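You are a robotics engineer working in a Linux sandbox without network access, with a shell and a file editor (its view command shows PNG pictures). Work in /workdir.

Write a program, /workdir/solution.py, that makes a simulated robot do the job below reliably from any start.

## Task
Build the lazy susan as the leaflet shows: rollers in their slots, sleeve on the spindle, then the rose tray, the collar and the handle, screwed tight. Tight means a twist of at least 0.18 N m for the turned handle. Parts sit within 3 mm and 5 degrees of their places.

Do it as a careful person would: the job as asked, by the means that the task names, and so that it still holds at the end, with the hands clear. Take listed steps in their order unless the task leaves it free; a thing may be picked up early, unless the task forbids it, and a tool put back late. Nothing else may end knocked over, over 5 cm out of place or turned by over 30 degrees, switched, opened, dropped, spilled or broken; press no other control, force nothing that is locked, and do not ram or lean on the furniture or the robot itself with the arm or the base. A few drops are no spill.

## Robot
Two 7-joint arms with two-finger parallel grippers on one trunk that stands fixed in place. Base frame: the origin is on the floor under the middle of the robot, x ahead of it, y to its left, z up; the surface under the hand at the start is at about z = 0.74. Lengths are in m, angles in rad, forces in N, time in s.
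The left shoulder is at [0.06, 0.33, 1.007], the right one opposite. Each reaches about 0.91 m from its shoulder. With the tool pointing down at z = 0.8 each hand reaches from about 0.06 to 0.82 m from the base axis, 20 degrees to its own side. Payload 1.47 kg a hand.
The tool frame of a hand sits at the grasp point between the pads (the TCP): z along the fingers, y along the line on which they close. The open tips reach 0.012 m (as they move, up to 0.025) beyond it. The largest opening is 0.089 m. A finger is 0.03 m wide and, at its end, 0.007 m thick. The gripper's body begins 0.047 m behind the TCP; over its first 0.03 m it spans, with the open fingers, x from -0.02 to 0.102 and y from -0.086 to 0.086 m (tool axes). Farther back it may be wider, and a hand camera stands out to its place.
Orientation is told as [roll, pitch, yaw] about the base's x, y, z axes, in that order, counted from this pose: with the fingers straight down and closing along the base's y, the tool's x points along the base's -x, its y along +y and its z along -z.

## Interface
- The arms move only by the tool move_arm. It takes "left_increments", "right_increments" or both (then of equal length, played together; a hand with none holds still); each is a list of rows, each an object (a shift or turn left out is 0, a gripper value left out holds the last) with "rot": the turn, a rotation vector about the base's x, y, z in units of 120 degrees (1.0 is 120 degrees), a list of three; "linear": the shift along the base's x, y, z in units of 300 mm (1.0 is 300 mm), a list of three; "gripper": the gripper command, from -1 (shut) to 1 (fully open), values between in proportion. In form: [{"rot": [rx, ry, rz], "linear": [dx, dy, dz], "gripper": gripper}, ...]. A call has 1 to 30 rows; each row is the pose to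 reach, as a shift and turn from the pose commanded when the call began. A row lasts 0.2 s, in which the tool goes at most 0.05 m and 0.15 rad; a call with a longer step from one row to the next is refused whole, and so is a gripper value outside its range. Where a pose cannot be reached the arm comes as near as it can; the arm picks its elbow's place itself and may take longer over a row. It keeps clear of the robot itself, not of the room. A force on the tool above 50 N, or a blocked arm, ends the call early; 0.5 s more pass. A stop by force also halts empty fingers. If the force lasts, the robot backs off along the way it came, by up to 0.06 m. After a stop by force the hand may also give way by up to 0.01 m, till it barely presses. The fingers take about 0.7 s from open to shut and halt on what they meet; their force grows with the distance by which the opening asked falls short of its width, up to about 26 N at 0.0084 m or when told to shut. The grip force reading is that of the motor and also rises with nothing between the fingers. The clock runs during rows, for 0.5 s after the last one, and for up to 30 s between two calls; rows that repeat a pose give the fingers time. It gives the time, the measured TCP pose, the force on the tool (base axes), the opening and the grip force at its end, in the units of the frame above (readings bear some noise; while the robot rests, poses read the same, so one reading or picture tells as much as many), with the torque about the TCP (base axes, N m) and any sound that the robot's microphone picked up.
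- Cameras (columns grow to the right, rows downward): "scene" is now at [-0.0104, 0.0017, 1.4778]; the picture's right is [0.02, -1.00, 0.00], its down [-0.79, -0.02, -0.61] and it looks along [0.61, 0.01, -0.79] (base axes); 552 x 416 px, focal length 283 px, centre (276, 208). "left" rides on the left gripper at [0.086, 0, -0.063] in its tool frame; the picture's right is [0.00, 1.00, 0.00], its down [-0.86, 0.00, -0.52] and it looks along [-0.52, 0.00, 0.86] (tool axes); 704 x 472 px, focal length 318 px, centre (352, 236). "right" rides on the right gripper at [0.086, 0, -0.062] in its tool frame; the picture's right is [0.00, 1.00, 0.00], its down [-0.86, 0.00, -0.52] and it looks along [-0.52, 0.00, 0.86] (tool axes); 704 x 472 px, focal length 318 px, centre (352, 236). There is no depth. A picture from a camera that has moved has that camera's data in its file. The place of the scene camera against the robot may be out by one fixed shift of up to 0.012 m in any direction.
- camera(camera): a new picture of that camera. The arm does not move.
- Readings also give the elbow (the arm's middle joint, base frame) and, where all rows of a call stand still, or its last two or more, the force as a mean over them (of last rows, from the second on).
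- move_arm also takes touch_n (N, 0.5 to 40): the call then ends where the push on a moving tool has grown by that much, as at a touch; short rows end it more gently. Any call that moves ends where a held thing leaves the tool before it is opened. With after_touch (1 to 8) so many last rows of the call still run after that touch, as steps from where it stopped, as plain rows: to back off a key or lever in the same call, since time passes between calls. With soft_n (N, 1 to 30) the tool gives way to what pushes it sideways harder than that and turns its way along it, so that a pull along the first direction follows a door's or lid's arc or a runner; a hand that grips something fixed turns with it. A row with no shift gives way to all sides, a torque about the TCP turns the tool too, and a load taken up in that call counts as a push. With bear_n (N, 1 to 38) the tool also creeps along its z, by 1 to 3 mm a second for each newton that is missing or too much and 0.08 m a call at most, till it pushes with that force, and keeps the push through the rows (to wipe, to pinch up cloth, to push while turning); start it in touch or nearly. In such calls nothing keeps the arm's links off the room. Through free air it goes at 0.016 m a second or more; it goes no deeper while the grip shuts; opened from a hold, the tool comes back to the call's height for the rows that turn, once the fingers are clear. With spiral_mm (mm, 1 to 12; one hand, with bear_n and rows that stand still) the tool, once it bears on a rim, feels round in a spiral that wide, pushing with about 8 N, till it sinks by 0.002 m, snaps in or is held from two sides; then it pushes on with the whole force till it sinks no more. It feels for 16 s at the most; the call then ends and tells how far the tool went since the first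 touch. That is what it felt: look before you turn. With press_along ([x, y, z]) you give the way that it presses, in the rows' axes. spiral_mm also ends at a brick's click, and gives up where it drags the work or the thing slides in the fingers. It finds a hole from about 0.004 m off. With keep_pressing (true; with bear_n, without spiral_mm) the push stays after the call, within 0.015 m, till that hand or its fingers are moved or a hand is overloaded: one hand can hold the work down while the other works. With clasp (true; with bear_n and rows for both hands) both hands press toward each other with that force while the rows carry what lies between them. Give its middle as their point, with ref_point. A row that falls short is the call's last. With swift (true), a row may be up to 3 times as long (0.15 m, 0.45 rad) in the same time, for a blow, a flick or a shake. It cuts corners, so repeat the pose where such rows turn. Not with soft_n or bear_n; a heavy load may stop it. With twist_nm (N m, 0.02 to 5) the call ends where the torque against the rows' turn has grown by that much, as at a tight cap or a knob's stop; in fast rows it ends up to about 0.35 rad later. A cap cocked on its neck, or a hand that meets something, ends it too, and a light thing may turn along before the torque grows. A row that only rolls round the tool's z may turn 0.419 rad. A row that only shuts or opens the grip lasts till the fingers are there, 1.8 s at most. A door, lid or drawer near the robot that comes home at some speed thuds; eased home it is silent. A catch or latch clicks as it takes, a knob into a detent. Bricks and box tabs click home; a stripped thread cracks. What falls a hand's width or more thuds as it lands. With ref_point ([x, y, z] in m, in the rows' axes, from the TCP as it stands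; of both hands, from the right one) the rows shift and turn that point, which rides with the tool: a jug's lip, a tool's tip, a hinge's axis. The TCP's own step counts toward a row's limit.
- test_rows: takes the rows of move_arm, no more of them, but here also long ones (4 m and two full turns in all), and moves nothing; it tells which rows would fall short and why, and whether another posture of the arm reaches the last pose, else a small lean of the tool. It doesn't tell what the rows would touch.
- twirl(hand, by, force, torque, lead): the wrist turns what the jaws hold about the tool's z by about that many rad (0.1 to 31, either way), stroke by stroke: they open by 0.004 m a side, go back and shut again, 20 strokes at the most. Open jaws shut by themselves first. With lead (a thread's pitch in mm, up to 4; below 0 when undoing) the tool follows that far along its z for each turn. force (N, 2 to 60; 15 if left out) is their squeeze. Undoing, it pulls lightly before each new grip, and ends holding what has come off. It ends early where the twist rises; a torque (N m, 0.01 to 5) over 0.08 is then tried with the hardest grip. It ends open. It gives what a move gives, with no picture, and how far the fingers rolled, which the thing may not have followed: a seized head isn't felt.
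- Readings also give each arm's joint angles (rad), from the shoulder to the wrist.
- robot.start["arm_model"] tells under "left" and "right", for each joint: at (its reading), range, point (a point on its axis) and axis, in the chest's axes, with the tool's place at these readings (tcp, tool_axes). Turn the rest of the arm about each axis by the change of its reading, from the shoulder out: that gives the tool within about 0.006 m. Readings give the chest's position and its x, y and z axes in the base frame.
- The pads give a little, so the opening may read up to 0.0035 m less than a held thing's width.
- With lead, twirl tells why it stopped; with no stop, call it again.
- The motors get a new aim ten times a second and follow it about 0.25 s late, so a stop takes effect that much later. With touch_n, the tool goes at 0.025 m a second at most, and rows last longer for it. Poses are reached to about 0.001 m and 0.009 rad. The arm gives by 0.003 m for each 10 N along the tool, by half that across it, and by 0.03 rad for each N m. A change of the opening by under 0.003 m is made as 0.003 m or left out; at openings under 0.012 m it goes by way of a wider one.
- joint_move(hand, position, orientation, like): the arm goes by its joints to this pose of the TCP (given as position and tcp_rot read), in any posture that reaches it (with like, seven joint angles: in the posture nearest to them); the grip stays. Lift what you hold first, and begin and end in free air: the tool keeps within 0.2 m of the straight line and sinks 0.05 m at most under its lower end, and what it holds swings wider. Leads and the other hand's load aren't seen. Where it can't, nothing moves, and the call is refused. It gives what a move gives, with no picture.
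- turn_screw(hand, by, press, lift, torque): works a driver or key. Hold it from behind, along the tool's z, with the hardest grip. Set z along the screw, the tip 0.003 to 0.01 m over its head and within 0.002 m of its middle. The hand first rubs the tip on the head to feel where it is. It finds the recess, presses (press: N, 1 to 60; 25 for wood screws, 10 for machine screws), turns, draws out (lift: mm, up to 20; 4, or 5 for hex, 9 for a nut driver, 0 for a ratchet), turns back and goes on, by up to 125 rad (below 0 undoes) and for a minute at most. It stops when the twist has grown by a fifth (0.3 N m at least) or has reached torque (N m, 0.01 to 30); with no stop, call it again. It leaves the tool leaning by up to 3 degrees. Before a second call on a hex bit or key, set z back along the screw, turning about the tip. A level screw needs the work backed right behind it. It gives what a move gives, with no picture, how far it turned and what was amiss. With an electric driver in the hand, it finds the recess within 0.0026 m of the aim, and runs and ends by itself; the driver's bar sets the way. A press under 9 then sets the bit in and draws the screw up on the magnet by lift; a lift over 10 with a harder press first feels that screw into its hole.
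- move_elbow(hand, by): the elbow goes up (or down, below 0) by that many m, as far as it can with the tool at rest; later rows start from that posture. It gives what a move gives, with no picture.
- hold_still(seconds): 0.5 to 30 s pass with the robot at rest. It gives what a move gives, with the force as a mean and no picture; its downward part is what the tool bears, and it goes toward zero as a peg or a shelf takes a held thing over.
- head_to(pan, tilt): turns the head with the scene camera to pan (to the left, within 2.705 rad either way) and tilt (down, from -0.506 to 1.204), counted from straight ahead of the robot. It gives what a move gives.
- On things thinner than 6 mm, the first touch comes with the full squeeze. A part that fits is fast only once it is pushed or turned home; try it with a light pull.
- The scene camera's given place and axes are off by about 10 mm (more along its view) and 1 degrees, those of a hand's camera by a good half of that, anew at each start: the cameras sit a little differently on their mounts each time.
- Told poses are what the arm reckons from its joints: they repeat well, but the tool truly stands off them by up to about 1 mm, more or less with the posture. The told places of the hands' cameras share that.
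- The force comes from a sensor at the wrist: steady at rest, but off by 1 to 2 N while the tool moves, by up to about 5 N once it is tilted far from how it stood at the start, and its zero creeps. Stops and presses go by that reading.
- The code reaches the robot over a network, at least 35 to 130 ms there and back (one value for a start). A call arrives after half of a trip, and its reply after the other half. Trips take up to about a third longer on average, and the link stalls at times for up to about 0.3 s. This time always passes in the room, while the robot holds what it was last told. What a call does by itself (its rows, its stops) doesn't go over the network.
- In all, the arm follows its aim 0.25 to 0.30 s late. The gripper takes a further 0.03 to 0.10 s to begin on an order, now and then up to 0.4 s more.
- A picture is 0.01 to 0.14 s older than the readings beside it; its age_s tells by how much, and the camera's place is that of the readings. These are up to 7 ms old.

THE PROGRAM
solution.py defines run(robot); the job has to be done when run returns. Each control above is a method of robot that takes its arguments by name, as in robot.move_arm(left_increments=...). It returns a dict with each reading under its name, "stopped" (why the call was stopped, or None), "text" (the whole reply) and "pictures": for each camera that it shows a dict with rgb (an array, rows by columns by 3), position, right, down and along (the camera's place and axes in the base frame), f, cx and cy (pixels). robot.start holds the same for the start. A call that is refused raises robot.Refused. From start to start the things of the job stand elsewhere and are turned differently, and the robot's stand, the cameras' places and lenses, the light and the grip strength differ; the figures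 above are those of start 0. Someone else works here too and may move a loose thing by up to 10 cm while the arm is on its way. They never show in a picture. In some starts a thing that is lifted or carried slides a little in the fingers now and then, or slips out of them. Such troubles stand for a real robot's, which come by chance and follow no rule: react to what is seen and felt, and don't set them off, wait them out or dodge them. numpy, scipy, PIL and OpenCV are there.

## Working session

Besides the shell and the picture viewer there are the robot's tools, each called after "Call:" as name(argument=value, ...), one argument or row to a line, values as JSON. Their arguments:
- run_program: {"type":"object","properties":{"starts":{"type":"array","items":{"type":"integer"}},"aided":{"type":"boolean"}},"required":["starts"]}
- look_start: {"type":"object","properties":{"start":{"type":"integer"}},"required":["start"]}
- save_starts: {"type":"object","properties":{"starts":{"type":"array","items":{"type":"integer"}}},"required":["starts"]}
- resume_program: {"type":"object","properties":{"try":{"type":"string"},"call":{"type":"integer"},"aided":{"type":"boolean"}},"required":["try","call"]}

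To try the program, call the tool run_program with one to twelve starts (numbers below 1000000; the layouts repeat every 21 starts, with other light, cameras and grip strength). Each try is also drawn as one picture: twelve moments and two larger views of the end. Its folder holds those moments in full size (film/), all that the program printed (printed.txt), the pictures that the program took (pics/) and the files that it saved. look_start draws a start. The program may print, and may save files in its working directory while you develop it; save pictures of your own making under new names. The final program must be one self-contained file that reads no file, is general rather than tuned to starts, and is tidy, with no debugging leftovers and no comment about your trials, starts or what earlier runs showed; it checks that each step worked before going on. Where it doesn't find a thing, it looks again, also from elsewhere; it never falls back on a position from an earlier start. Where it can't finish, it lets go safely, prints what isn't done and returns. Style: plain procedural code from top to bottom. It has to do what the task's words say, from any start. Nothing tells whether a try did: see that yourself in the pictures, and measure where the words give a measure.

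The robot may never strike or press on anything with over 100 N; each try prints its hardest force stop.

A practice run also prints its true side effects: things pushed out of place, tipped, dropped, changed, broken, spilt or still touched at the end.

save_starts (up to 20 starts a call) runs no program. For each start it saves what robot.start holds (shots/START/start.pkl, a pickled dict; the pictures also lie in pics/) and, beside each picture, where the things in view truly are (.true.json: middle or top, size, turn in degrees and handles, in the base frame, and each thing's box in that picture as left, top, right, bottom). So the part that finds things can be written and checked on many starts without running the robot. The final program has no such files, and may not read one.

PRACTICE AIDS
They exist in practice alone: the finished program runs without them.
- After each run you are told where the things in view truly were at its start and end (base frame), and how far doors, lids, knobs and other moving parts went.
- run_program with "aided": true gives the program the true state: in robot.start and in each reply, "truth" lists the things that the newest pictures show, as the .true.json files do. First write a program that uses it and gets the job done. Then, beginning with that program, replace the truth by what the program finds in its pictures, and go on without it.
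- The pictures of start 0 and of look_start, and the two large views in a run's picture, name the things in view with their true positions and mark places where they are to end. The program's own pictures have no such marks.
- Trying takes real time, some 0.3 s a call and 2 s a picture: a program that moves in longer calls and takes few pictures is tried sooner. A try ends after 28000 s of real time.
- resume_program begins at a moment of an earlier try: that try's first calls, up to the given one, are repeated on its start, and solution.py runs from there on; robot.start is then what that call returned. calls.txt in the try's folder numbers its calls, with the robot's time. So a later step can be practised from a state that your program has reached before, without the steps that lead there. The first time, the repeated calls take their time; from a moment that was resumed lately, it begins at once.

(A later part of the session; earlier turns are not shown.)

```bash
cd /workdir; cat mk.sh; wc -l src/*.py; cat src/p0_head.py src/p1_arm.py
```

```text
#!/bin/sh
# mk.sh [extra dev files]: builds solution.py; "mk.sh final" builds it without hooks
cd /workdir
if [ "$1" = final ]; then cat src/p*.py > solution.py; else cat src/p*.py dev/hooks.py "$@" > solution.py; fi
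python3 -m pyflakes solution.py 2>/dev/null | head; python3 -m py_compile solution.py; wc -l solution.py
  279 src/p0_head.py
  134 src/p1_arm.py
  249 src/p2_vision.py
  267 src/p3_find.py
  129 src/p4_plan.py
  426 src/p5_job.py
 1484 total
"""Builds the lazy susan: three rollers, the sleeve, the tray, the collar and the handle.

A pose is a pair of a place and a matrix of axes. A part is a dict of its name, its middle and its axis.
A plate (the board, the rack, the base) is a dict of its name, the middle of its top and its angle.
A shot is a picture with its camera's data. Lengths are in m unless they are said to be in mm.
"""
import itertools
import math

import cv2
import numpy as np
from scipy.ndimage import gaussian_filter1d, map_coordinates, maximum_filter1d
from scipy.spatial.transform import Rotation

HANDS = ('left', 'right')
SIDES = {'left': 1, 'right': -1}
UP = np.array([0.0, 0.0, 1.0])

# The joint angles that the arms keep to: clear of their stops, of full stretch and of a straight wrist.
JOINT_RANGE = np.array([[-2.0, -1.2, -1.0, 0.6, -2.2, 0.25, -2.85], [2.0, 1.9, 1.0, 2.75, 2.2, 2.7, 2.85]])

# Where a hand waits, clear of the other arm's work and of the scene camera's view.
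PARKS = {'left': np.array([0.24, 0.33, 1.05]), 'right': np.array([0.24, -0.38, 1.05])}

# The gripper and its camera, in the tool's axes.
FULL_OPENING = 0.089
FINGER_ROOM, WRIST_LENGTH, HOVER = 0.014, 0.247, 0.1
TIP_REACH = ([0.0, 0.014, 0.035, 0.06, 0.089], [0.024, 0.02414, 0.02341, 0.02003, 0.01104])
CAMERA_PLACE = np.array([0.0863, 0.0, -0.0629])
CAMERA_AXES = Rotation.from_matrix([[0, -0.8557, -0.5174], [1, 0, 0], [0, -0.5174, 0.8557]]).as_matrix()

# The workplace: the heights of its tops, their half sizes, and places counted from the middle of the board.
TOPS = {'table': 0.74, 'board': 0.746, 'rack': 0.768, 'base': 0.77}
HALF_SIZES = {'board': (0.145, 0.39), 'rack': (0.095, 0.03), 'base': (0.095,), 'tray': (0.125,)}
RACK_PLACE, PEG_PLACE = np.array([-0.02, -0.2, 0.022]), np.array([0.032, -0.3])
TABLE_FRONT, TABLE_SIDE, LEAFLET_FOOT = -0.42, 0.42, 0.165
MAP_ORIGIN, MAP_SHAPE, MAP_CELL = np.array([0.0, -0.7]), (650, 750), 0.002

# Every part is a turned shape, given by its section: (radius, height from its middle) in mm.
SECTIONS = {
    'spindle': [(0, -35.5), (4, -35.5), (4, 34.7), (3.2, 35.5), (0, 35.5)],
    'roller': [(0, -15), (2.5, -15), (2.5, -7), (15, -7), (15, 7), (2.5, 7), (2.5, 15), (0, 15)],
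    'sleeve': [(4.2, -25.7), (8, -25.7), (8.7, -25), (8.7, 25), (8, 25.7), (4.2, 25.7)],
    'tray': [(9.4, -19), (122, -19), (125, -12), (125, 3), (116, 3), (114, -9), (20.4, -9), (20.4, 17), (18, 19),
             (9.4, 19)],
    'collar': [(4.2, -4), (17, -4), (17, 4), (4.2, 4)],
    'handle': [(0, -31), (14.9, -31), (14.6, -28), (12, -24.5), (10.6, -21), (10, -17), (10.8, -12), (12.1, -7),
               (14.7, -2), (17.9, 3.5), (19.2, 8.5), (19.6, 13), (19.2, 17), (18.4, 21.3), (14.8, 25.7), (11.5, 28.6),
               (5.6, 30.3), (0, 30.6)],
}
SECTIONS = {name: np.array(points) / 1000 for name, points in SECTIONS.items()}
SLOT_RADIUS, RACK_PITCH, SLOT_DEPTH, SPINDLE_HEIGHT = 0.062, 0.065, 0.003, 0.071

# How a part can be set down on a level top: the tilt of its axis in degrees.
RESTS = {'roller': [90], 'sleeve': [0, 90], 'tray': [0], 'collar': [0, 90], 'handle': [0, 84]}

# How the tray can lean on the spindle or the base's rim: its middle's distance from the spindle, its height, its slope.
TRAY_LEANS = ((0.07, 0.054, 0.58), (0.1, 0.046, 0.47), (0.165, 0.014, 0.16))

# The score, by edges and colour, above which a fit is taken to be the part and not a shadow or a print.
SURE_SCORES = {'roller': 1.12, 'sleeve': 1.3, 'tray': 1.15, 'collar': 1.22, 'handle': 1.2}

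# The parts in the order of assembly, their number, and those that are the same at both ends.
COUNTS = {'roller': 3, 'sleeve': 1, 'tray': 1, 'collar': 1, 'handle': 1}
REVERSIBLE = ('roller', 'sleeve', 'collar')

# The height of a part's middle over the base's top when it is in place, and how far above that it first meets something.
SEAT_HEIGHTS = {'sleeve': 0.02575, 'tray': 0.031, 'collar': 0.0555, 'handle': 0.0905}
ENTRIES = {'roller': 0.018, 'sleeve': 0.071, 'tray': 0.059, 'collar': 0.0195, 'handle': 0.0115}

# The handle's thread: its pitch, how far above the seat it begins, and the twists in N m that mean snug and tight.
THREAD_PITCH, THREAD_START, SNUG_TWIST, TIGHT_TWIST = 0.00125, 0.0085, 0.07, 0.28

# The wrist's angle from which its strokes keep well clear of its stop.
WOUND_WRIST = 1.4

# Where the pads take a part across its axis: its width and the height there, how far behind the tips that may lie,
# and how many degrees the fingers may lean from the axis.
GRIPS = {
    'roller': (0.03, 0.0, (0.006, 0.002), 90),
    'sleeve': (0.0174, 0.012, (0.01, 0.006, 0.003), 90),
    'tray': (0.0408, 0.008, (0.012, 0.008), 15),
    'collar': (0.034, 0.0005, (0.003, 0.002), 60),
    'handle': (0.039, 0.013, (0.012, 0.006), 90),
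}

# How far a part's middle and axis may be from a guess: lying anyhow, on the spindle, and level at a known height.
LOOSE = (0.02, 0.02, 0.005, 0.3, 0.3, 0.3)
THREADED = (0.002, 0.002, 0.005, 0.001, 0.001, 0.001)
LEVEL = (0.02, 0.02, 0.0001, 0.001, 0.001, 0.001)

state = {}


# ---------------------------------------------------------------- geometry

def unit(vector):
    return vector / np.linalg.norm(vector, axis=-1, keepdims=True)


def heading(angle):
    return np.array([math.cos(angle), math.sin(angle), 0.0])


def angle_between(first, second):
    return math.acos(np.clip(first @ second, -1, 1))


def turn_by(rotation_vector):
    return cv2.Rodrigues(np.asarray(rotation_vector, float))[0]


def turn_between(start, end):
    return Rotation.from_matrix(end @ start.T).as_rotvec()


def axis_frame(axis):
    """Axes with z along the given one and y level."""
    side = np.cross(UP, axis)
    side = unit(side) if np.linalg.norm(side) > 1e-6 else np.array([0.0, 1.0, 0.0])
    return np.column_stack([np.cross(side, axis), side, axis])


def tool_axes(bearing, tilt=0.0):
    """The tool pointing down, its camera side toward the bearing and its fingers tilted that way."""
    return Rotation.from_euler('ZY', [bearing, -tilt]).as_matrix() @ np.diag([1.0, -1.0, -1.0])


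def raised(pose, height):
    return pose[0] + height * UP, pose[1]


def tip_reach(opening):
    return float(np.interp(opening, *TIP_REACH))


def make_part(name, middle, axis=UP):
    return {'name': name, 'middle': np.array(middle, float), 'axis': unit(np.array(axis, float))}


def make_plate(name, place, angle=0.0):
    return {'name': name, 'middle': np.array([*place[:2], TOPS[name]]), 'angle': angle}


def plate_pose(plate):
    return plate['middle'], turn_by(UP * plate['angle'])


def on_plate(plate, points):
    """The points' places in the plate's own level axes."""
    return (points[..., :2] - plate['middle'][:2]) @ plate_pose(plate)[1][:2, :2]


def beyond_edge(offsets, half_size):
    """How far places lie outside a disc (one half size) or a rectangle (two) round the origin."""
    if len(half_size) == 1:
        return np.linalg.norm(offsets, axis=-1) - half_size[0]
    return (abs(offsets) - half_size).max(-1)


def slots_of(plate):
    """The rollers as they would lie in the three slots of the base or the rack."""
    middle, angle = plate['middle'] - SLOT_DEPTH * UP, plate['angle']
    if plate['name'] == 'rack':
        return [make_part('roller', middle + k * RACK_PITCH * heading(angle), heading(angle + math.pi / 2)) for k in (-1, 0, 1)]
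    ways = [heading(angle + k * 2 * math.pi / 3) for k in range(3)]
    return [make_part('roller', middle + SLOT_RADIUS * way, way) for way in ways]


def ground(points):
    """The height of the board, the rack, the base or the table under each point; beyond the table's free side, the floor."""
    heights = np.where(on_plate(state['plates']['board'], points)[..., 1] > -TABLE_SIDE, TOPS['table'], 0.0)
    for name, plate in state['plates'].items():
        heights[(beyond_edge(on_plate(plate, points), HALF_SIZES[name]) < 0) & (heights < TOPS[name])] = TOPS[name]
    return heights


def radius_of(name):
    return SECTIONS[name][:, 0].max()


def half_length(name):
    return -SECTIONS[name][0, 1]


def resting_part(name, place, tilt, bearing):
    """A part that rests on a level top at that place, its axis tilted toward the bearing."""
    height = (SECTIONS[name] @ [math.sin(tilt), -math.cos(tilt)]).max()
    return make_part(name, place + height * UP, heading(bearing) * math.sin(tilt) + UP * math.cos(tilt))


def into_tool(part, pose):
    return dict(part, middle=(part['middle'] - pose[0]) @ pose[1], axis=part['axis'] @ pose[1])


def out_of_tool(part, pose):
    return dict(part, middle=pose[0] + pose[1] @ part['middle'], axis=pose[1] @ part['axis'])


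def carry_over(pose, part, goal):
    """The pose that stands to the goal as this one stands to the part, turned as little as can be."""
    axis = -goal['axis'] if part['name'] in REVERSIBLE and part['axis'] @ goal['axis'] < 0 else goal['axis']
    turn = Rotation.align_vectors([axis], [part['axis']])[0].as_matrix()
    return goal['middle'] + turn @ (pose[0] - part['middle']), turn @ pose[1]


def misfit(part, other):
    """How far two poses of a part lie apart: the distance and the angle."""
    angle = angle_between(part['axis'], other['axis'])
    return np.linalg.norm(part['middle'] - other['middle']), min(angle, math.pi - angle) if part['name'] in REVERSIBLE else angle


def alike(part, other, distance, angle):
    return all(np.less(misfit(part, other), (distance, angle)))


def apart(place, other):
    """The level distance between two places."""
    return np.linalg.norm(place[..., :2] - other[..., :2], axis=-1)


def section_rings(part, count=24):
    """The circles through the corners of a part's section, as (corner, point, xyz)."""
    angles = np.linspace(0, 2 * math.pi, count, endpoint=False)
    radius, height = SECTIONS[part['name']].T[:, :, None]
    local = np.stack([radius * np.cos(angles), radius * np.sin(angles), height + 0 * angles], -1)
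    return local @ axis_frame(part['axis']).T + part['middle']


def surface_points(part, spacing):
    """Points all over a part's surface, about that far apart."""
    section, rings = SECTIONS[part['name']], []
    for start, end in zip(section, section[1:]):
        for radius, height in np.linspace(start, end, 1 + math.ceil(np.linalg.norm(end - start) / spacing)):
            angles = np.linspace(0, 2 * math.pi, 4 + int(2 * math.pi * radius / spacing), endpoint=False)
            rings.append(np.column_stack([radius * np.cos(angles), radius * np.sin(angles), height + 0 * angles]))
    return np.vstack(rings) @ axis_frame(part['axis']).T + part['middle']


def inside_part(part, points):
    """Which of the points lie in the part's material."""
    name = part['name']
    cell, half = 0.0002, half_length(name)
    if name not in state['solids']:
        corners = np.round((SECTIONS[name] + [0, half]) / cell).astype(np.int32)
        solid = np.zeros(corners.max(0)[::-1] + 2, np.uint8)
        state['solids'][name] = cv2.erode(cv2.fillPoly(solid, [corners], 1), np.ones((3, 3)), borderValue=1) > 0
        state['solids'][name][0] = False
    solid = state['solids'][name]
    offset = points - part['middle']
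    height = offset @ part['axis']
    radius = np.sqrt(np.maximum((offset ** 2).sum(-1) - height ** 2, 0))
    rows = np.clip(np.round((height + half) / cell), 0, solid.shape[0] - 1).astype(int)
    return solid[rows, np.minimum(np.round(radius / cell), solid.shape[1] - 1).astype(int)]


def inside_fingers(points, opening):
    """Which of the points, in the tool's axes, lie in a finger."""
    across, out, back = abs(points[..., 0]), abs(points[..., 1]) - opening / 2, tip_reach(opening) - points[..., 2]
    pad = (across < 0.0167) & (out < 0.0075) & (back > -0.0005)
    rib = (across < 0.0095) & (out < 0.0145) & (back > 0.011)
    links = (across < 0.02) & (back > 0.04) & (out < 0.055)
    return (out > 0.0002) & (pad | rib | links)


def gripper_points(opening):
    """Points all over the side of the gripper that can meet something, in the tool's axes."""
    finger = [(x, out, 0) for x in (-16, -8, 0, 8, 16) for out in (0.5, 7)]
    finger += [(x, 7, back) for x in (-16, 16) for back in (10, 20, 32, 45)]
    finger += [(0, 14, 11), (-9, 14, 19), (9, 14, 19), (-9, 14, 35), (9, 14, 35)]
    corner = 53 - 0.12 * opening * 1000, 61 + 0.2 * opening * 1000
    finger += [(x, out, back) for x in (-6, 6) for out, back in np.linspace((19, 45), corner, 5)]
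    finger = np.array(finger) / 1000 * [1, 1, -1] + [0, opening / 2, tip_reach(opening)]
    body = list(itertools.product((-20, -7, 6, 19, 32), np.linspace(-50, 50, 9), [-47]))
    body += list(itertools.product((-34, 38), (-48, -24, 0, 24, 48), (-100, -150)))
    body += list(itertools.product([-56], (-17, 0, 17), (-80, -120)))
    camera = list(itertools.product((55, 70, 86, 102), (-20, -7, 7, 20), [-47]))
    camera += list(itertools.product([113], (-20, 0, 20), (-65, -90)))
    return np.vstack([finger, finger * [1, -1, 1], np.array(body + camera) / 1000])


# ---------------------------------------------------------------- the arms

def command(control, **arguments):
    """Calls one of the robot's controls, keeps its readings and tells why it stopped or was refused, if it was."""
    try:
        state['reply'] = getattr(state['robot'], control)(**arguments)
    except state['robot'].Refused:
        return 'refused'
    return state['reply']['stopped']


def other_hand(hand):
    return 'right' if hand == 'left' else 'left'


def reading(hand, name):
    return np.array(state['reply'][f'{hand}_{name}'])


def tool_pose(hand):
    turn = Rotation.from_euler('xyz', reading(hand, 'tcp_rot')).as_matrix()
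    return reading(hand, 'position'), turn @ np.diag([-1.0, 1.0, -1.0])


def arm_chain(hand, joints):
    """For rows of joint angles: the tool's place and axes, and a point and the axis of every joint."""
    start = state['robot'].start
    model = start['arm_model'][hand]
    turn = np.tile(np.array(start['chest axes']).T, (len(joints), 1, 1))
    shift = np.array(start['chest position'])
    points, axes = [], []
    for point, axis, angles in zip(np.array(model['point']), unit(np.array(model['axis'])), (joints - model['at']).T):
        points.append(turn @ point + shift)
        axes.append(turn @ axis)
        turn = turn @ Rotation.from_rotvec(angles[:, None] * axis).as_matrix()
        shift = points[-1] - turn @ point
    return turn @ model['tcp'] + shift, turn @ np.array(model['tool_axes']).T, np.stack(points, 1), np.stack(axes, 1)


def postures(hand, places, tools):
    """Joint angles for the tool's poses, elbow up, and how awkward each posture is (infinite where out of reach)."""
    wrists = places - WRIST_LENGTH * tools[:, :, 2] - arm_chain(hand, np.zeros((1, 7)))[2][0, 0]
    bearings = np.arctan2(wrists[:, 1], wrists[:, 0])
    joints = np.tile([0.0, 0.4, 0.0, 1.5, 0.0, 1.2, 0.0], (len(places), 1))
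    joints[:, 0] = -SIDES[hand] * bearings
    joints[:, 6] = SIDES[hand] * (np.arctan2(tools[:, 0, 1], -tools[:, 1, 1]) - bearings)
    for _ in range(16):
        place, tool, points, axes = arm_chain(hand, joints)
        turn = Rotation.from_matrix(tools @ tool.transpose(0, 2, 1)).as_rotvec()
        miss = np.concatenate([places - place, 0.3 * turn], 1)
        rates = np.concatenate([np.cross(axes, place[:, None] - points), 0.3 * axes], 2)
        rates[:, 2] = 0
        step = np.linalg.solve(rates @ rates.transpose(0, 2, 1) + 1e-4 * np.eye(7), rates @ miss[..., None])[..., 0]
        joints = joints + step / np.maximum(1, abs(step).max(1, keepdims=True) / 0.4)
    joints = (joints + math.pi) % (2 * math.pi) - math.pi
    room = np.minimum(joints - JOINT_RANGE[0], JOINT_RANGE[1] - joints)
    reached = (np.linalg.norm(miss, axis=1) < 0.001) & (room > 0).all(1)
    forearm_and_hand = np.stack([(points[:, 3] + points[:, 5]) / 2, points[:, 5], places], 1)
    reached &= apart(forearm_and_hand, PARKS[other_hand(hand)]).min(1) > 0.26
    if 'board' in state['plates']:
        reached &= points[:, 3:, 1].max(1) < state['plates']['board']['middle'][1] + TABLE_SIDE - 0.11
    return joints, np.where(reached, (np.maximum(0, 1 - room / 0.4) ** 2).sum(1), np.inf)


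def aimed_pose(hand):
    """The pose last asked of the tool, from which the next rows count; the measured one if it didn't get there."""
    (place, tool), aim = tool_pose(hand), state['aims'].get(hand)
    reached = aim and np.linalg.norm(aim[0] - place) < 0.002 and np.linalg.norm(turn_between(aim[1], tool)) < 0.02
    return aim if reached else (place, tool)


def follow(hand, poses, stride=0.04, **options):
    """Leads the tool through the poses on straight lines. Tells why it stopped, if it did."""
    steps = [aimed_pose(hand)]
    for place, tool in poses:
        last_place, last_tool = steps[-1]
        shift, turn = place - last_place, turn_between(last_tool, tool)
        count = math.ceil(max(np.linalg.norm(shift) / stride, np.linalg.norm(turn) / 0.13, 0.1))
        steps += [(last_place + shift * k / count, turn_by(turn * k / count) @ last_tool) for k in range(1, count + 1)]
    for first in range(0, len(steps) - 1, 22):
        rows = [{'linear': ((place - steps[first][0]) / 0.3).tolist(),
                 'rot': (turn_between(steps[first][1], tool) / math.radians(120)).tolist()}
                for place, tool in steps[first + 1:first + 23]]
        stopped = command('move_arm', **{f'{hand}_increments': rows}, **options)
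        state['aims'][hand] = None if stopped else poses[-1]
        if stopped:
            return stopped
    return None


def gateway(hand, pose):
    """A pose over this one from which the arm can swing across everything on the table, and its joint angles."""
    place, tool = pose
    top = max([TOPS['base'] + SPINDLE_HEIGHT] + [section_rings(part)[..., 2].max() for part in state['parts']])
    load = 0.035 * (reading(hand, 'opening') < 0.08)
    rise = max(0.0, top + 0.055 + load + WRIST_LENGTH * (1 + tool[2, 2]) - place[2])
    back, shifts = unit((arm_chain(hand, np.zeros((1, 7)))[2][0, 0] - place) * [1, 1, 0]), np.array([0, 0.02, 0.04, 0.07, 0.1, -0.05])
    places = np.vstack([place + rise * UP + shifts[:, None] * back, place])
    joints, awkward = postures(hand, places, np.tile(tool, (len(places), 1, 1)))
    best = np.argmin(np.minimum(awkward, 200) + np.append(20 * abs(shifts), 100))
    return (places[best], tool), joints[best]


def swing(hand, pose):
    """Takes the tool up, across and down to a pose in free air."""
    leave, (arrive, joints) = gateway(hand, tool_pose(hand))[0], gateway(hand, pose)
    if leave[0][2] > tool_pose(hand)[0][2] + 0.005 and follow(hand, [leave]):
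        return
    turn = Rotation.from_matrix(arrive[1] @ np.diag([-1.0, 1.0, -1.0])).as_euler('xyz')
    stopped = command('joint_move', hand=hand, position=arrive[0].tolist(), orientation=turn.tolist(), like=joints.tolist())
    if stopped == 'refused':
        stopped = follow(hand, [arrive])
    state['aims'][hand] = arrive
    if not stopped and np.linalg.norm(arrive[0] - pose[0]) > 0.001:
        follow(hand, [pose])


def park(hand):
    if np.linalg.norm(tool_pose(hand)[0] - PARKS[hand]) > 0.02:
        swing(hand, (PARKS[hand], tool_axes(0.0)))


def travel(hand, pose):
    """Swings a hand to a pose with the other one out of the way. Tells if it got there."""
    park(other_hand(hand))
    swing(hand, pose)
    return np.linalg.norm(tool_pose(hand)[0] - pose[0]) < 0.01


def set_opening(hand, opening):
    if abs(reading(hand, 'opening') - opening) > 0.002:
        command('move_arm', **{f'{hand}_increments': [{'gripper': min(1.0, 2 * opening / FULL_OPENING - 1)}]})
```

```bash
cd /workdir; cat src/p2_vision.py src/p3_find.py
```

```text
# ---------------------------------------------------------------- pictures

def take_picture(camera):
    command('hold_still', seconds=0.5)
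    picture = state['robot'].camera(camera=camera)['pictures'][camera]
    axes = Rotation.from_matrix(np.column_stack([picture[way] for way in ('right', 'down', 'along')])).as_matrix()
    shot = {'camera': camera, 'rgb': picture['rgb'].astype(np.float32), 'eye': np.array(picture['position']),
            'axes': axes, 'f': picture['f'], 'centre': np.array([picture['cx'], picture['cy']]) - 0.5}
    if camera in HANDS:
        shot.update(pose=(reading(camera, 'position'), axes @ CAMERA_AXES.T), opening=float(reading(camera, 'opening')))
        shot = mounted(shot, state['mounts'].get(camera, np.zeros(6)))
    return shot


def mounted(shot, mount):
    """A hand camera's shot with the camera placed by the tool's pose and its error on the mount."""
    place, tool = shot['pose']
    return dict(shot, eye=place + tool @ (CAMERA_PLACE + mount[:3]), axes=tool @ CAMERA_AXES @ turn_by(mount[3:6]))


def project(shot, points):
    seen = (points - shot['eye']) @ shot['axes']
    return seen[..., :2] / np.maximum(seen[..., 2:], 1e-3) * shot['f'] + shot['centre']


def back_project(shot, pixels, height):
    flat = (np.asarray(pixels, float) - shot['centre']) / shot['f']
    rays = np.concatenate([flat, np.ones_like(flat[..., :1])], -1) @ shot['axes'].T
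    return shot['eye'] + rays * ((height - shot['eye'][2]) / np.minimum(rays[..., 2], -1e-3))[..., None]


def in_picture(shot, pixels):
    return ((pixels > 3) & (pixels < np.array(shot['rgb'].shape[1::-1]) - 4)).all(-1)


def sample(image, pixels):
    if image.ndim == 3:
        return np.stack([sample(image[..., k], pixels) for k in range(image.shape[2])], -1)
    return map_coordinates(image, [pixels[..., 1], pixels[..., 0]], order=1, mode='nearest', output=np.float32)


def hidden(shot, points, parts=()):
    """Which of the points the fingers or the given parts hide from the camera."""
    steps = np.concatenate([np.arange(0.0008, 0.01, 0.0008), np.arange(0.01, 0.06, 0.002), np.arange(0.06, 0.2, 0.005)])
    rays = points[:, None] + unit(shot['eye'] - points)[:, None] * steps[:, None]
    blocked = np.zeros(rays.shape[:2], bool)
    for part in parts:
        blocked |= inside_part(part, rays)
    blocked &= steps < np.linalg.norm(shot['eye'] - points, axis=1)[:, None]
    place, tool = shot['pose']
    eye = (shot['eye'] - place) @ tool
    offsets = (points - place) @ tool - eye
    shares = np.minimum((np.linspace(0.017, -0.017, 13) - eye[0]) / np.minimum(offsets[:, :1], -1e-6), 1)
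    return blocked.any(1) | inside_fingers(eye + offsets[:, None] * shares[..., None], shot['opening']).any(1)


# ---------------------------------------------------------------- fitting outlines to edges

def picture_normals(shot, points, tangents, outward):
    pixels = project(shot, points)
    normals = unit(project(shot, points + 1e-4 * tangents) - pixels + 1e-12)[:, ::-1] * [1, -1]
    return pixels, normals * np.copysign(1, (normals * (project(shot, points + 1e-4 * outward) - pixels)).sum(1))[:, None]


def match_edges(shot, image, outline, reach):
    """Pairs an outline's points with the strongest edges within reach pixels: their pixels, normals and weights.

    In an image of one channel only steps up from the inside count, in a colour image any change does.
    """
    pixels, normals = picture_normals(shot, *outline)
    steps = np.arange(-reach - 2, reach + 2.01, 0.25)
    lines = pixels[:, None] + normals[:, None] * steps[:, None]
    sideways = (normals[:, ::-1] * [-1, 1])[:, None]
    slope = 4 * gaussian_filter1d(sum(sample(image, lines + k * sideways) for k in (-1, 0, 1)) / 3, 3, axis=1, order=1)
    strength = np.linalg.norm(slope, axis=2) if image.ndim == 3 else slope
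    peaks = (strength[:, 8:-8] >= strength[:, 7:-9]) & (strength[:, 8:-8] > strength[:, 9:-7])
    best = 8 + np.argmax(strength[:, 8:-8] * peaks / (1 + (steps[8:-8] / reach) ** 2), axis=1)
    before, top, after = (strength[np.arange(len(pixels)), best + k] for k in (-1, 0, 1))
    distance = steps[best] + 0.25 * np.clip(0.5 * (before - after) / np.minimum(before - 2 * top + after, -1e-9), -1, 1)
    weights = np.clip(top / 4 - 0.5, 0, 1) * peaks[np.arange(len(pixels)), best - 8] * in_picture(shot, pixels)
    return pixels + normals * distance[:, None], normals, weights


def edge_errors(shot, points, match):
    return ((project(shot, points) - match[0]) * match[1]).sum(1)


def fit_step(errors, pull, matches, size, reach):
    """The change of size numbers that best clears the edge errors, mismatches aside, and the pull to earlier belief.

    Also gives the share of the outline that then lies on edges.
    """
    weights = np.concatenate([match[2] for match in matches])
    trials = np.vstack([np.zeros(size), 1e-5 * np.eye(size)])
    misses, pulls = np.array([errors(trial) for trial in trials]), np.array([pull(trial) for trial in trials])
    rates, pull_rates = (misses[1:] - misses[0]) / 1e-5, (pulls[1:] - pulls[0]) / 1e-5
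    change = np.zeros(size)
    for scale in max(0.4, reach / 5) * np.array([3, 2, 1.5, 1, 1, 1]):
        trusted = rates * weights / (1 + ((misses[0] + change @ rates) / scale) ** 2)
        change = -np.linalg.solve(trusted @ rates.T + pull_rates @ pull_rates.T + 1e-3 * np.eye(size),
                                  trusted @ misses[0] + pull_rates @ pulls[0])
    return change, weights @ (abs(misses[0] + change @ rates) < 0.9) / max(len(weights), 40)


def part_outline(part, eye):
    """The edges of a part that face the eye: their points, their tangents and the directions out of the part."""
    section, frame = SECTIONS[part['name']], axis_frame(part['axis'])
    eye = (eye - part['middle']) @ frame
    eye_radius, eye_angle = max(math.hypot(*eye[:2]), 1e-6), math.atan2(eye[1], eye[0])
    runs = np.roll(section, -1, 0) - section
    faces = unit(runs)[:, ::-1] * [1, -1]
    rows = []
    for k, (radius, height) in enumerate(section):
        angles = np.linspace(0, 2 * math.pi, int(np.clip(radius * 3500, 20, 100)), endpoint=False)
        sight = np.column_stack([eye_radius * np.cos(angles - eye_angle) - radius, 0 * angles + eye[2] - height])
        front, back = sight @ faces[k] > 0, sight @ faces[k - 1] > 0
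        convex = runs[k - 1, 0] * runs[k, 1] > runs[k - 1, 1] * runs[k, 0]
        down_the_bore = faces[k - 1, 0] < -0.99 and front.all() != back.all() and not front.any()
        if radius > 0 and convex and not down_the_bore:
            edge = (front != back) | (front & (faces[k] @ faces[k - 1] < 0.5))
            rows += [[radius, height, angle, 0, 1, 0, *(faces[k] + faces[k - 1])] for angle in angles[edge]]
        if faces[k, 0] > 0.05:
            count = max(1, round(np.linalg.norm(runs[k]) / 0.002))
            for r, h in section[k] + runs[k] * ((np.arange(count) + 0.5) / count)[:, None]:
                cosine = (r + faces[k, 1] / faces[k, 0] * (h - eye[2])) / eye_radius
                rows += [[r, h, eye_angle + side * math.acos(cosine), runs[k, 0], 0, runs[k, 1], *faces[k]]
                         for side in (1, -1) if abs(cosine) < 1]
    rows = np.array(rows, float).T[..., None]
    radial = np.hstack([np.cos(rows[2]), np.sin(rows[2]), 0 * rows[2]])
    points = radial * rows[0] + UP * rows[1]
    tangents = unit(radial * rows[3] + np.cross(UP, radial) * rows[4] + UP * rows[5])
    return np.array([points @ frame.T + part['middle'], tangents @ frame.T, (radial * rows[6] + UP * rows[7]) @ frame.T])


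def visible(shot, outline, parts):
    return outline[:, in_picture(shot, project(shot, outline[0])) & ~hidden(shot, outline[0], parts)]


def clear_outline(shot, part, cover):
    """The stretches of a part's outline that should stand out in a shot: not hidden, off the ground, before no slot."""
    outline = visible(shot, part_outline(part, shot['eye']), [part, *cover])
    clear = outline[0, :, 2] > ground(outline[0]) + 0.001
    for plate in state['plates'].values():
        for slot in slots_of(plate) if plate['name'] != 'board' and part['name'] == 'roller' else []:
            behind = back_project(shot, project(shot, outline[0]), plate['middle'][2]) - slot['middle']
            behind = behind @ axis_frame(slot['axis'])[:, [2, 1]]
            clear &= np.minimum(beyond_edge(behind, (0.0077, 0.016)), beyond_edge(behind, (0.016, 0.003))) > 0.0012
    return outline[:, clear]


def fit_part(guess, shots, cover=(), doubt=LOOSE, doubt_axes=np.eye(3), reaches=(6, 4, 3, 2)):
    """Moves a part until its outline lies on the edges of the shots, and rates the fit.

    Cover lists what may hide it. Doubt tells how far its middle and its axis may be off along the given axes.
    """
    part = guess
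    for reach in reaches:
        outlines = [clear_outline(shot, part, cover) for shot in shots]
        matches = [match_edges(shot, shot['rgb'], outline, reach) for shot, outline in zip(shots, outlines)]
        across = axis_frame(part['axis'])[:, :2]

        def errors(change):
            turn, middle = turn_by(across @ change[3:]), part['middle']
            return np.concatenate([edge_errors(shot, (outline[0] - middle) @ turn.T + middle + change[:3], match)
                                   for shot, outline, match in zip(shots, outlines, matches)])

        def pull(change):
            middle, axis = part['middle'] + change[:3], turn_by(across @ change[3:]) @ part['axis']
            return 2 * (np.array([middle - guess['middle'], axis - guess['axis']]) @ doubt_axes).ravel() / doubt

        step, quality = fit_step(errors, pull, matches, 5, reach)
        part = dict(part, middle=part['middle'] + step[:3], axis=turn_by(across @ step[3:]) @ part['axis'], quality=quality)
    return part


def plate_outline(plate):
    """The rim of the base or the rack and the edges of its slots, in the form of part_outline."""
    if plate['name'] == 'base':
        rim = [(95 * way[0], 95 * way[1], *way[:2]) for way in map(heading, np.arange(120) * math.pi / 60)]
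    else:
        rim = [(along, 30 * side, 0, side) for side in (1, -1) for along in range(-90, 91, 10)]
        rim += [(95 * side, along, side, 0) for side in (1, -1) for along in range(-25, 26, 5)]
    slot = [(7.7 * side, along, -side, 0) for side in (1, -1) for along in (-13.5, -10.5, -7, 7, 10.5, 13.5)]
    slot += [(along, 16 * side, 0, -side) for side in (1, -1) for along in (-4.5, -1.5, 1.5, 4.5)]
    slot += [(along, 3 * side, 0, -side) for side in (1, -1) for along in (-13.5, -10.5, 10.5, 13.5)]
    pieces = [(np.array(rim), plate['middle'], heading(plate['angle']))]
    pieces += [(np.array(slot), roller['middle'] + SLOT_DEPTH * UP, roller['axis']) for roller in slots_of(plate)]
    points = np.vstack([middle + edge[:, :2] / 1000 @ [way, np.cross(UP, way)] for edge, middle, way in pieces])
    outward = np.vstack([edge[:, 2:] @ [way, np.cross(UP, way)] for edge, _, way in pieces])
    return np.array([points, np.cross(UP, outward), outward])


def fit_plate(plate, shots, cover, reaches):
    """Shifts and turns the base or the rack until its outline lies on the edges of the shots, and rates the fit."""
    for reach in reaches:
        outlines = [visible(shot, plate_outline(plate), cover) for shot in shots]
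        matches = [match_edges(shot, shot['rgb'], outline, reach) for shot, outline in zip(shots, outlines)]

        def errors(change):
            turn, middle = turn_by(UP * change[3]), plate['middle']
            return np.concatenate([edge_errors(shot, (outline[0] - middle) @ turn.T + middle + change[:3], match)
                                   for shot, outline, match in zip(shots, outlines, matches)])

        def pull(change):
            return np.array([(plate['middle'][2] + change[2] - TOPS[plate['name']]) / 0.0004, change[3] / 0.2])

        step, quality = fit_step(errors, pull, matches, 4, reach)
        plate = dict(plate, middle=plate['middle'] + step[:3], angle=plate['angle'] + step[3], quality=quality)
    return plate


def finger_outline(opening):
    """The edges of the two fingers as their own camera sees them, in the tool's axes."""
    edges = [((16.18, 6.79, -4), (16.18, 6.79, -16), (0, 1, 0), 8), ((14.78, 3.5, 0), (14.78, 5.5, 0), (0, 0, 1), 3),
             ((10, 0, -0.23), (-10, 0, -0.23), (0, -1, 0), 8), ((-14.53, 0, -6), (-14.53, 0, -30), (0, -1, 0), 10)]
    if opening < 0.04:
        edges.append(((8.78, 13.6, -25), (8.78, 13.6, -37), (0, 1, 0), 8))
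    finger = np.array([[point / 1000, unit(np.subtract(end, start)), outward] for start, end, outward, count in edges
                       for point in np.linspace(start, end, count)]).transpose(1, 0, 2)
    finger[0] += [0, opening / 2 + 0.00011, tip_reach(opening)]
    return np.concatenate([finger, finger * [1, -1, 1]], 1)


def fit_mount(shots):
    """How a hand camera sits on its mount, from shots of the dark fingers at several openings; and the fit's rating."""
    shots = [dict(shot, pose=(np.zeros(3), np.eye(3)), grey=shot['rgb'].mean(2)) for shot in shots]
    outlines = [finger_outline(shot['opening']) for shot in shots]
    shifts = np.array(list(itertools.product(np.arange(-0.018, 0.0181, 0.0015), repeat=3)))
    contrast = 0
    for shot, outline in zip(shots, outlines):
        nominal, darkness = mounted(shot, np.zeros(6)), cv2.GaussianBlur(np.clip(shot['grey'], 45, 85), (0, 0), 2)
        normals = picture_normals(nominal, *outline)[1]
        pixels = project(nominal, outline[0] - shifts[:, None])
        contrast += (sample(darkness, pixels + 4 * normals) - sample(darkness, pixels - 4 * normals)).sum(1)
    mount = np.concatenate([shifts[np.argmax(contrast)], np.zeros(3 + len(shots))])
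    doubt = np.array([0.02] * 3 + [0.03] * 3 + [0.0001] * len(shots))
    for reach in (7, 5, 3, 2, 2):
        matches = [match_edges(mounted(shot, mount), shot['grey'], outline, reach) for shot, outline in zip(shots, outlines)]

        def errors(change):
            trial = mount + change
            return np.concatenate([edge_errors(mounted(shot, trial), outline[0] + np.sign(outline[0]) * [0, wider, 0], match)
                                   for shot, outline, match, wider in zip(shots, outlines, matches, trial[6:])])

        step, quality = fit_step(errors, lambda change: (mount + change) / doubt, matches, len(mount), reach)
        mount = mount + step
    return mount[:6], quality


# ---------------------------------------------------------------- the map of heights

def map_cells(points):
    return np.clip(np.round((points[..., :2] - MAP_ORIGIN) / MAP_CELL).astype(int), 0, np.array(MAP_SHAPE) - 1)


def map_places():
    return MAP_ORIGIN + MAP_CELL * np.indices(MAP_SHAPE).transpose(1, 2, 0)


def height_at(heights, points):
    cells = map_cells(points)
    return heights[cells[..., 0], cells[..., 1]]


def over_table(points):
    ahead, aside = np.moveaxis(on_plate(state['plates']['board'], points), -1, 0)
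    return (ahead > TABLE_FRONT + 0.01) & (ahead < LEAFLET_FOOT + 0.05) & (abs(aside) < TABLE_SIDE + 0.02)


def known(name):
    return [part for part in state['parts'] if part['name'] == name]


def spindle():
    return make_part('spindle', state['plates']['base']['middle'] + UP * SPINDLE_HEIGHT / 2)


def seats_of(name):
    base = state['plates']['base']
    return slots_of(base) if name == 'roller' else [make_part(name, base['middle'] + UP * SEAT_HEIGHTS[name])]


def is_seated(part):
    """Whether a part is in its place. It can't sink below that, so a lower reading is allowed more error."""
    return any(apart(part['middle'], seat['middle']) < 0.003 and -0.005 < (part['middle'] - seat['middle'])[2] < 0.0025
               and misfit(part, seat)[1] < (0.035 if part['name'] == 'tray' else 0.08) for seat in seats_of(part['name']))


def in_rack(part):
    return part['name'] == 'roller' and any(alike(part, slot, 0.002, 0.05) for slot in slots_of(state['plates']['rack']))


def height_map(parts):
    """The top of everything on the table, with these parts on it."""
    places = map_places()
    heights, on_board = ground(places), on_plate(state['plates']['board'], places)
    heights[np.linalg.norm(on_board - PEG_PLACE, axis=2) < 0.007] = TOPS['board'] + 0.016
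    heights = np.maximum(heights, TOPS['table'] + np.clip(3 * (on_board[..., 0] - LEAFLET_FOOT), 0, 0.28))
    for part in [spindle(), *parts] if 'base' in state['plates'] else parts:
        points = surface_points(part, 0.0014)
        np.maximum.at(heights, tuple(map_cells(points).T), points[:, 2])
    return heights.astype(np.float32)


def widened(heights, margin):
    size = 2 * round(margin / MAP_CELL) + 1
    return cv2.dilate(heights, np.ones((size, size)))


# ---------------------------------------------------------------- finding things in pictures

def tints(shot):
    """Lightness, redness and yellowness of every pixel, as logarithms."""
    red, green, blue = cv2.split(np.log(cv2.GaussianBlur(shot['rgb'], (0, 0), 0.8) + 2))
    return np.dstack([green, red - green, green - blue])


def colour_mask(shot, name):
    """The pixels that have the named thing's colour, judged against the grey of the table."""
    light, red, yellow = cv2.split(tints(shot) - state['grey'][shot['camera']])
    brass = (yellow - red > 0.3) & (red > -0.06) | (shot['rgb'][..., :2].min(2) > 235) & (yellow > 0.2)
    return {
        'board': (red > 0.13) & (yellow > 0.12) & (yellow - red < 0.2),
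        'base': (red < 0.02) & (yellow - red > 0.18) & (yellow < 0.6),
        'rack': (light > 0.08) & (red > 0.06) & (yellow > 0.17) & ~brass,
        'tray': (light > 0.15) & (abs(red) < 0.13) & (yellow < 0.17) & (yellow - red < 0.15),
        'roller': (light < -0.55) & (np.maximum(abs(red), yellow) < -0.27 * light),
        'roller in slot': (light < -0.35) & (abs(red) < 0.13) & (yellow < 0.2) & (yellow - red < 0.17),
        'handle': (red - 0.25 * light > 0.43) & (light < -0.3) & (yellow > 0.1) & (yellow - red < 0.15),
        'sleeve': brass,
        'collar': brass,
    }[name].astype(np.float32)


def find_patch(shot, name, height):
    """Where the named flat thing best covers its colour at that height, and the share of it that is seen there."""
    places = map_places()
    pixels = project(shot, np.dstack([places, np.full(MAP_SHAPE, height)]))
    seen = sample(colour_mask(shot, name), pixels) * in_picture(shot, pixels)
    reach = int((max(HALF_SIZES[name]) + 0.02) / MAP_CELL)
    outside = beyond_edge((np.indices((2 * reach + 1,) * 2).transpose(1, 2, 0) - reach) * MAP_CELL, HALF_SIZES[name])
    kernel = (outside < 0) - 2.0 * ((outside > 0) & (outside < 0.02))
    scores = cv2.filter2D(seen, -1, kernel / (outside < 0).sum(), borderType=cv2.BORDER_CONSTANT)
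    if name != 'board':
        scores *= over_table(places)
    return places[np.unravel_index(np.argmax(scores), MAP_SHAPE)], scores.max()


def slot_angle(base, shots, cover):
    """The direction of one of the base's three slots, by their darkness."""
    angles = np.arange(180) * math.pi / 90
    ring = base['middle'] + SLOT_RADIUS * np.array([heading(angle) for angle in angles])
    shade = np.zeros(len(angles))
    for shot in shots:
        pixels = project(shot, ring)
        seen = in_picture(shot, pixels) & ~hidden(shot, ring, cover)
        if seen.any():
            light = sample(shot['rgb'][..., 1], pixels[seen])
            shade[seen] += np.median(light) - light
    return angles[np.argmax(gaussian_filter1d(shade.reshape(3, -1).sum(0), 4, mode='wrap'))]


def find_plate(name, shots, cover=()):
    """The base or the rack as hand camera shots show it, or None."""
    place, share = max((find_patch(shot, name, TOPS[name] - 0.005) for shot in shots), key=lambda patch: patch[1])
    plate = make_plate(name, place)
    if name == 'base':
        plate['angle'] = slot_angle(plate, shots, cover)
    plate = fit_plate(plate, shots, cover, (16, 10, 6, 4, 2, 2))
    return plate if share > 0.2 and plate['quality'] > 0.6 else None


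def part_mask(shot, name):
    """Where a shot has the part's colour (1), another one (0), or the fingers (-1); specks and glints are smoothed over."""
    rows, columns = shot['rgb'].shape[:2]
    grid = np.mgrid[2:columns:4, 2:rows:4].T
    far = shot['eye'] + np.dstack([(grid - shot['centre']) / shot['f'], np.ones(grid.shape[:2])]) @ shot['axes'].T
    fingers = cv2.dilate(hidden(shot, far.reshape(-1, 3)).reshape(grid.shape[:2]).astype(np.uint8), np.ones((3, 3)))
    fingers = cv2.resize(fingers, (columns, rows), interpolation=cv2.INTER_NEAREST) > 0
    mask = cv2.morphologyEx(colour_mask(shot, name) * ~fingers, cv2.MORPH_OPEN, np.ones((3, 3)))
    gap = 13 if name == 'handle' else 5
    return np.where(fingers, -1, cv2.morphologyEx(mask, cv2.MORPH_CLOSE, cv2.getStructuringElement(cv2.MORPH_ELLIPSE, (gap, gap))))


def overlap(part, shots, masks):
    """How well the part's silhouettes cover patches of the masks, from 0 to 1, and how many shots' worth of it is in view."""
    rings, shared, joined, views = section_rings(part, 16), 0.0, 1.0, 0.0
    for shot, mask in zip(shots, masks):
        pixels = np.round(project(shot, rings)).astype(np.int32)
        low, high = np.maximum(pixels.min((0, 1)) - 8, 0), np.maximum(pixels.max((0, 1)) + 8, 0)
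        window = mask[low[1]:high[1], low[0]:high[0]]
        if window.size:
            drawn = np.zeros(window.shape, np.uint8)
            for pair in zip(pixels, pixels[1:]):
                cv2.fillConvexPoly(drawn, cv2.convexHull(np.vstack(pair) - low), 1)
            seen, patch = (drawn > 0) & (window >= 0), (window > 0) & (cv2.dilate(drawn, np.ones((13, 13))) > 0)
            shared, joined = shared + (seen & patch).sum(), joined + (seen | patch).sum()
            views += seen.sum() / max(drawn.sum(), 1) * in_picture(shot, pixels).mean()
    return shared / joined, views


def rated(part, shots, masks):
    """The part with a score for how well it explains the shots: by its edges, by its colour and by being in view."""
    share, views = overlap(part, shots, masks)
    return dict(part, overlap=share, views=views, score=(part.get('quality', 0) + share) * min(1.0, 0.6 + 0.27 * views))


def resting_poses(name, shot, pixel, heights):
    """Poses of every direction in which a part that rests on something would be seen at that pixel."""
    poses = []
    for tilt in np.radians(range(0, 91 if name in REVERSIBLE else 181, 30)):
        height = resting_part(name, np.zeros(3), tilt, 0.0)['middle'][2]
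        for level in np.arange(TOPS['table'], 0.845, 0.01):
            top = float(height_at(heights, back_project(shot, pixel, level + height)))
            if abs(top - level) <= 0.005 or level == TOPS['table'] and top < 0.85:
                place = back_project(shot, pixel, min(top, level + 0.006) + height) - height * UP
                poses += [resting_part(name, place, tilt, bearing)
                          for bearing in np.linspace(0, 2 * math.pi, 1 + round(15 * math.sin(tilt)), endpoint=False)]
    return poses


def slot_is_filled(slot, shots, cover):
    """Whether a roller lies right in a slot: its colour shows where its wheel would, and nowhere else on the top round it."""
    wheel = surface_points(slot, 0.0015)
    wheel = wheel[(wheel[:, 2] > slot['middle'][2] + 0.007) & (abs((wheel - slot['middle']) @ slot['axis']) < 0.0055)]
    offsets = np.indices((61, 61)).reshape(2, -1).T - 30
    top = slot['middle'] + SLOT_DEPTH * UP + offsets / 1000 @ axis_frame(slot['axis'])[:, [2, 1]].T
    solid = (np.minimum(beyond_edge(offsets, (7.7, 16)), beyond_edge(offsets, (16, 3))) > 1.5) & (ground(top) > slot['middle'][2])
    shares, stray = [], 0
    for shot in shots:
        mask = colour_mask(shot, 'roller in slot')
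        seen = in_picture(shot, project(shot, wheel)) & ~hidden(shot, wheel, [slot, *cover])
        shares += list(sample(mask, project(shot, wheel[seen])))
        behind = cv2.dilate(hidden(shot, top, [slot, *cover]).reshape(61, 61).astype(np.uint8), np.ones((5, 5))).ravel()
        bare = project(shot, top[solid & (behind == 0)])
        stray = max(stray, sample(mask, bare[in_picture(shot, bare)]).sum())
    return len(shares) > 40 and np.mean(shares) > 0.3 and stray < 50


def part_guesses(name, shots, masks, heights):
    """Poses that would explain the patches of the part's colour, the likeliest first."""
    def likeliest(poses, count):
        poses = sorted((rated(pose, shots, masks) for pose in poses), key=lambda pose: -pose['score'])
        return [pose for pose in poses[:count] if pose['score'] > 0.15]

    guesses = known(name)
    if name == 'tray':
        guesses += [make_part(name, [*find_patch(shot, name, height)[0], height]) for shot in shots for height in (0.765, 0.8)]
        guesses += likeliest([make_part(name, state['plates']['base']['middle'] + distance * way + height * UP, UP + slope * way)
                              for way in map(heading, np.arange(16) * math.pi / 8) for distance, height, slope in TRAY_LEANS], 8)
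    for shot, mask in zip(shots, masks) if name != 'tray' else ():
        _, _, sizes, centres = cv2.connectedComponentsWithStats((mask > 0).astype(np.uint8))
        for size, centre in zip(sizes[1:, cv2.CC_STAT_AREA], centres[1:]):
            place = back_project(shot, centre, TOPS['board'] + 0.015)
            if over_table(place) and 0.0001 < size * ((place - shot['eye']) @ shot['axes'][:, 2] / shot['f']) ** 2 < 0.005:
                guesses += likeliest(resting_poses(name, shot, centre, heights), 4)
    if name != 'roller':
        seat = seats_of(name)[0]['middle']
        guesses += likeliest([make_part(name, seat + UP * rise) for rise in np.arange(0, ENTRIES[name] + 0.002, 0.004)], 1)
    return likeliest(guesses, 16)


def best_fit(guesses, shots, masks, cover):
    """The fit that scores best, starting from the guesses and then from shaken copies of the best so far."""
    name, best = guesses[0]['name'], {'score': -1.0}
    reaches, shift, turn = ((24, 16, 10, 6, 4, 3, 2), 0.008, 0.1) if name == 'tray' else ((10, 8, 6, 4, 3, 2), 0.002, 0.2)
    for _ in range(4):
        fits = [rated(fit_part(guess, shots, cover, reaches=reaches), shots, masks) for guess in guesses]
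        fit = max(fits, key=lambda fit: fit['score'])
        if fit['score'] < max(best['score'] + 0.02, 0.5):
            return max(best, fit, key=lambda fit: fit['score'])
        best = fit
        guesses = [make_part(name, best['middle'] + state['dice'].normal(0, shift, 3), best['axis'] + state['dice'].normal(0, turn, 3))
                   for _ in range(8)]
    return best


def settled(part, shots, heights, cover):
    """The part measured again as exactly upright, if the spindle runs through it or it stands nearly so on its ground."""
    name, top = part['name'], spindle()['middle'] + UP * SPINDLE_HEIGHT / 2
    if name in ('sleeve', 'collar', 'handle') and apart(part['middle'], top) < 0.005 and part['middle'][2] < top[2] + half_length(name) - 0.003:
        fits = [fit_part(make_part(name, np.append(part['middle'][:2], height)), shots, cover, doubt=THREADED)
                for height in (part['middle'][2], seats_of(name)[0]['middle'][2])]
        return max(fits, key=lambda fit: fit['quality'])
    upright = make_part(name, np.append(part['middle'][:2], height_at(heights, section_rings(part)).max() + half_length(name)))
    if alike(part, upright, 0.003, 0.028 if name == 'tray' else 0.12):
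        return fit_part(upright, shots, cover, doubt=LEVEL, reaches=(3, 2))
    return part


def find_parts(name, shots, others):
    """The parts of a name that hand camera shots show, given the parts of other names. Doubtful ones are marked."""
    heights, cover, found = height_map(others), [spindle(), *others], []
    masks = [part_mask(shot, name) for shot in shots]
    if name == 'roller':
        slots = slots_of(state['plates']['base']) + slots_of(state['plates']['rack'])
        found = [dict(slot, sure=True, score=2.0) for slot in slots if slot_is_filled(slot, shots, cover)]
    explained = found + [part for part in others if {name, part['name']} == {'sleeve', 'collar'} and not is_seated(part)]
    for _ in range(COUNTS[name] - len(found) + 1):
        for (shot, mask), part in itertools.product(zip(shots, masks), explained):
            cv2.fillConvexPoly(mask, cv2.convexHull(project(shot, section_rings(part)).reshape(-1, 2).astype(np.int32)), -1)
        guesses = len(found) < COUNTS[name] and part_guesses(name, shots, masks, heights)
        if not guesses:
            break
        fit = best_fit(guesses, shots, masks, cover + found)
        points = surface_points(fit, 0.002)
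        supported = name == 'tray' or (points[:, 2] - height_at(heights, points)).min() < 0.005
        new = all(misfit(fit, other)[0] > 0.012 for other in found)
        sunk = (points[:, 2] < np.minimum(ground(points), TOPS['table']) - 0.006).mean() > 0.02
        if fit['score'] > SURE_SCORES[name] - 0.17 and fit['quality'] > 0.3 and supported and new and not sunk:
            sure = fit['score'] > SURE_SCORES[name] and fit['views'] > 1.1
            found.append({**fit, **settled(fit, shots, heights, cover), 'sure': sure})
        explained = [fit]
    return found
```

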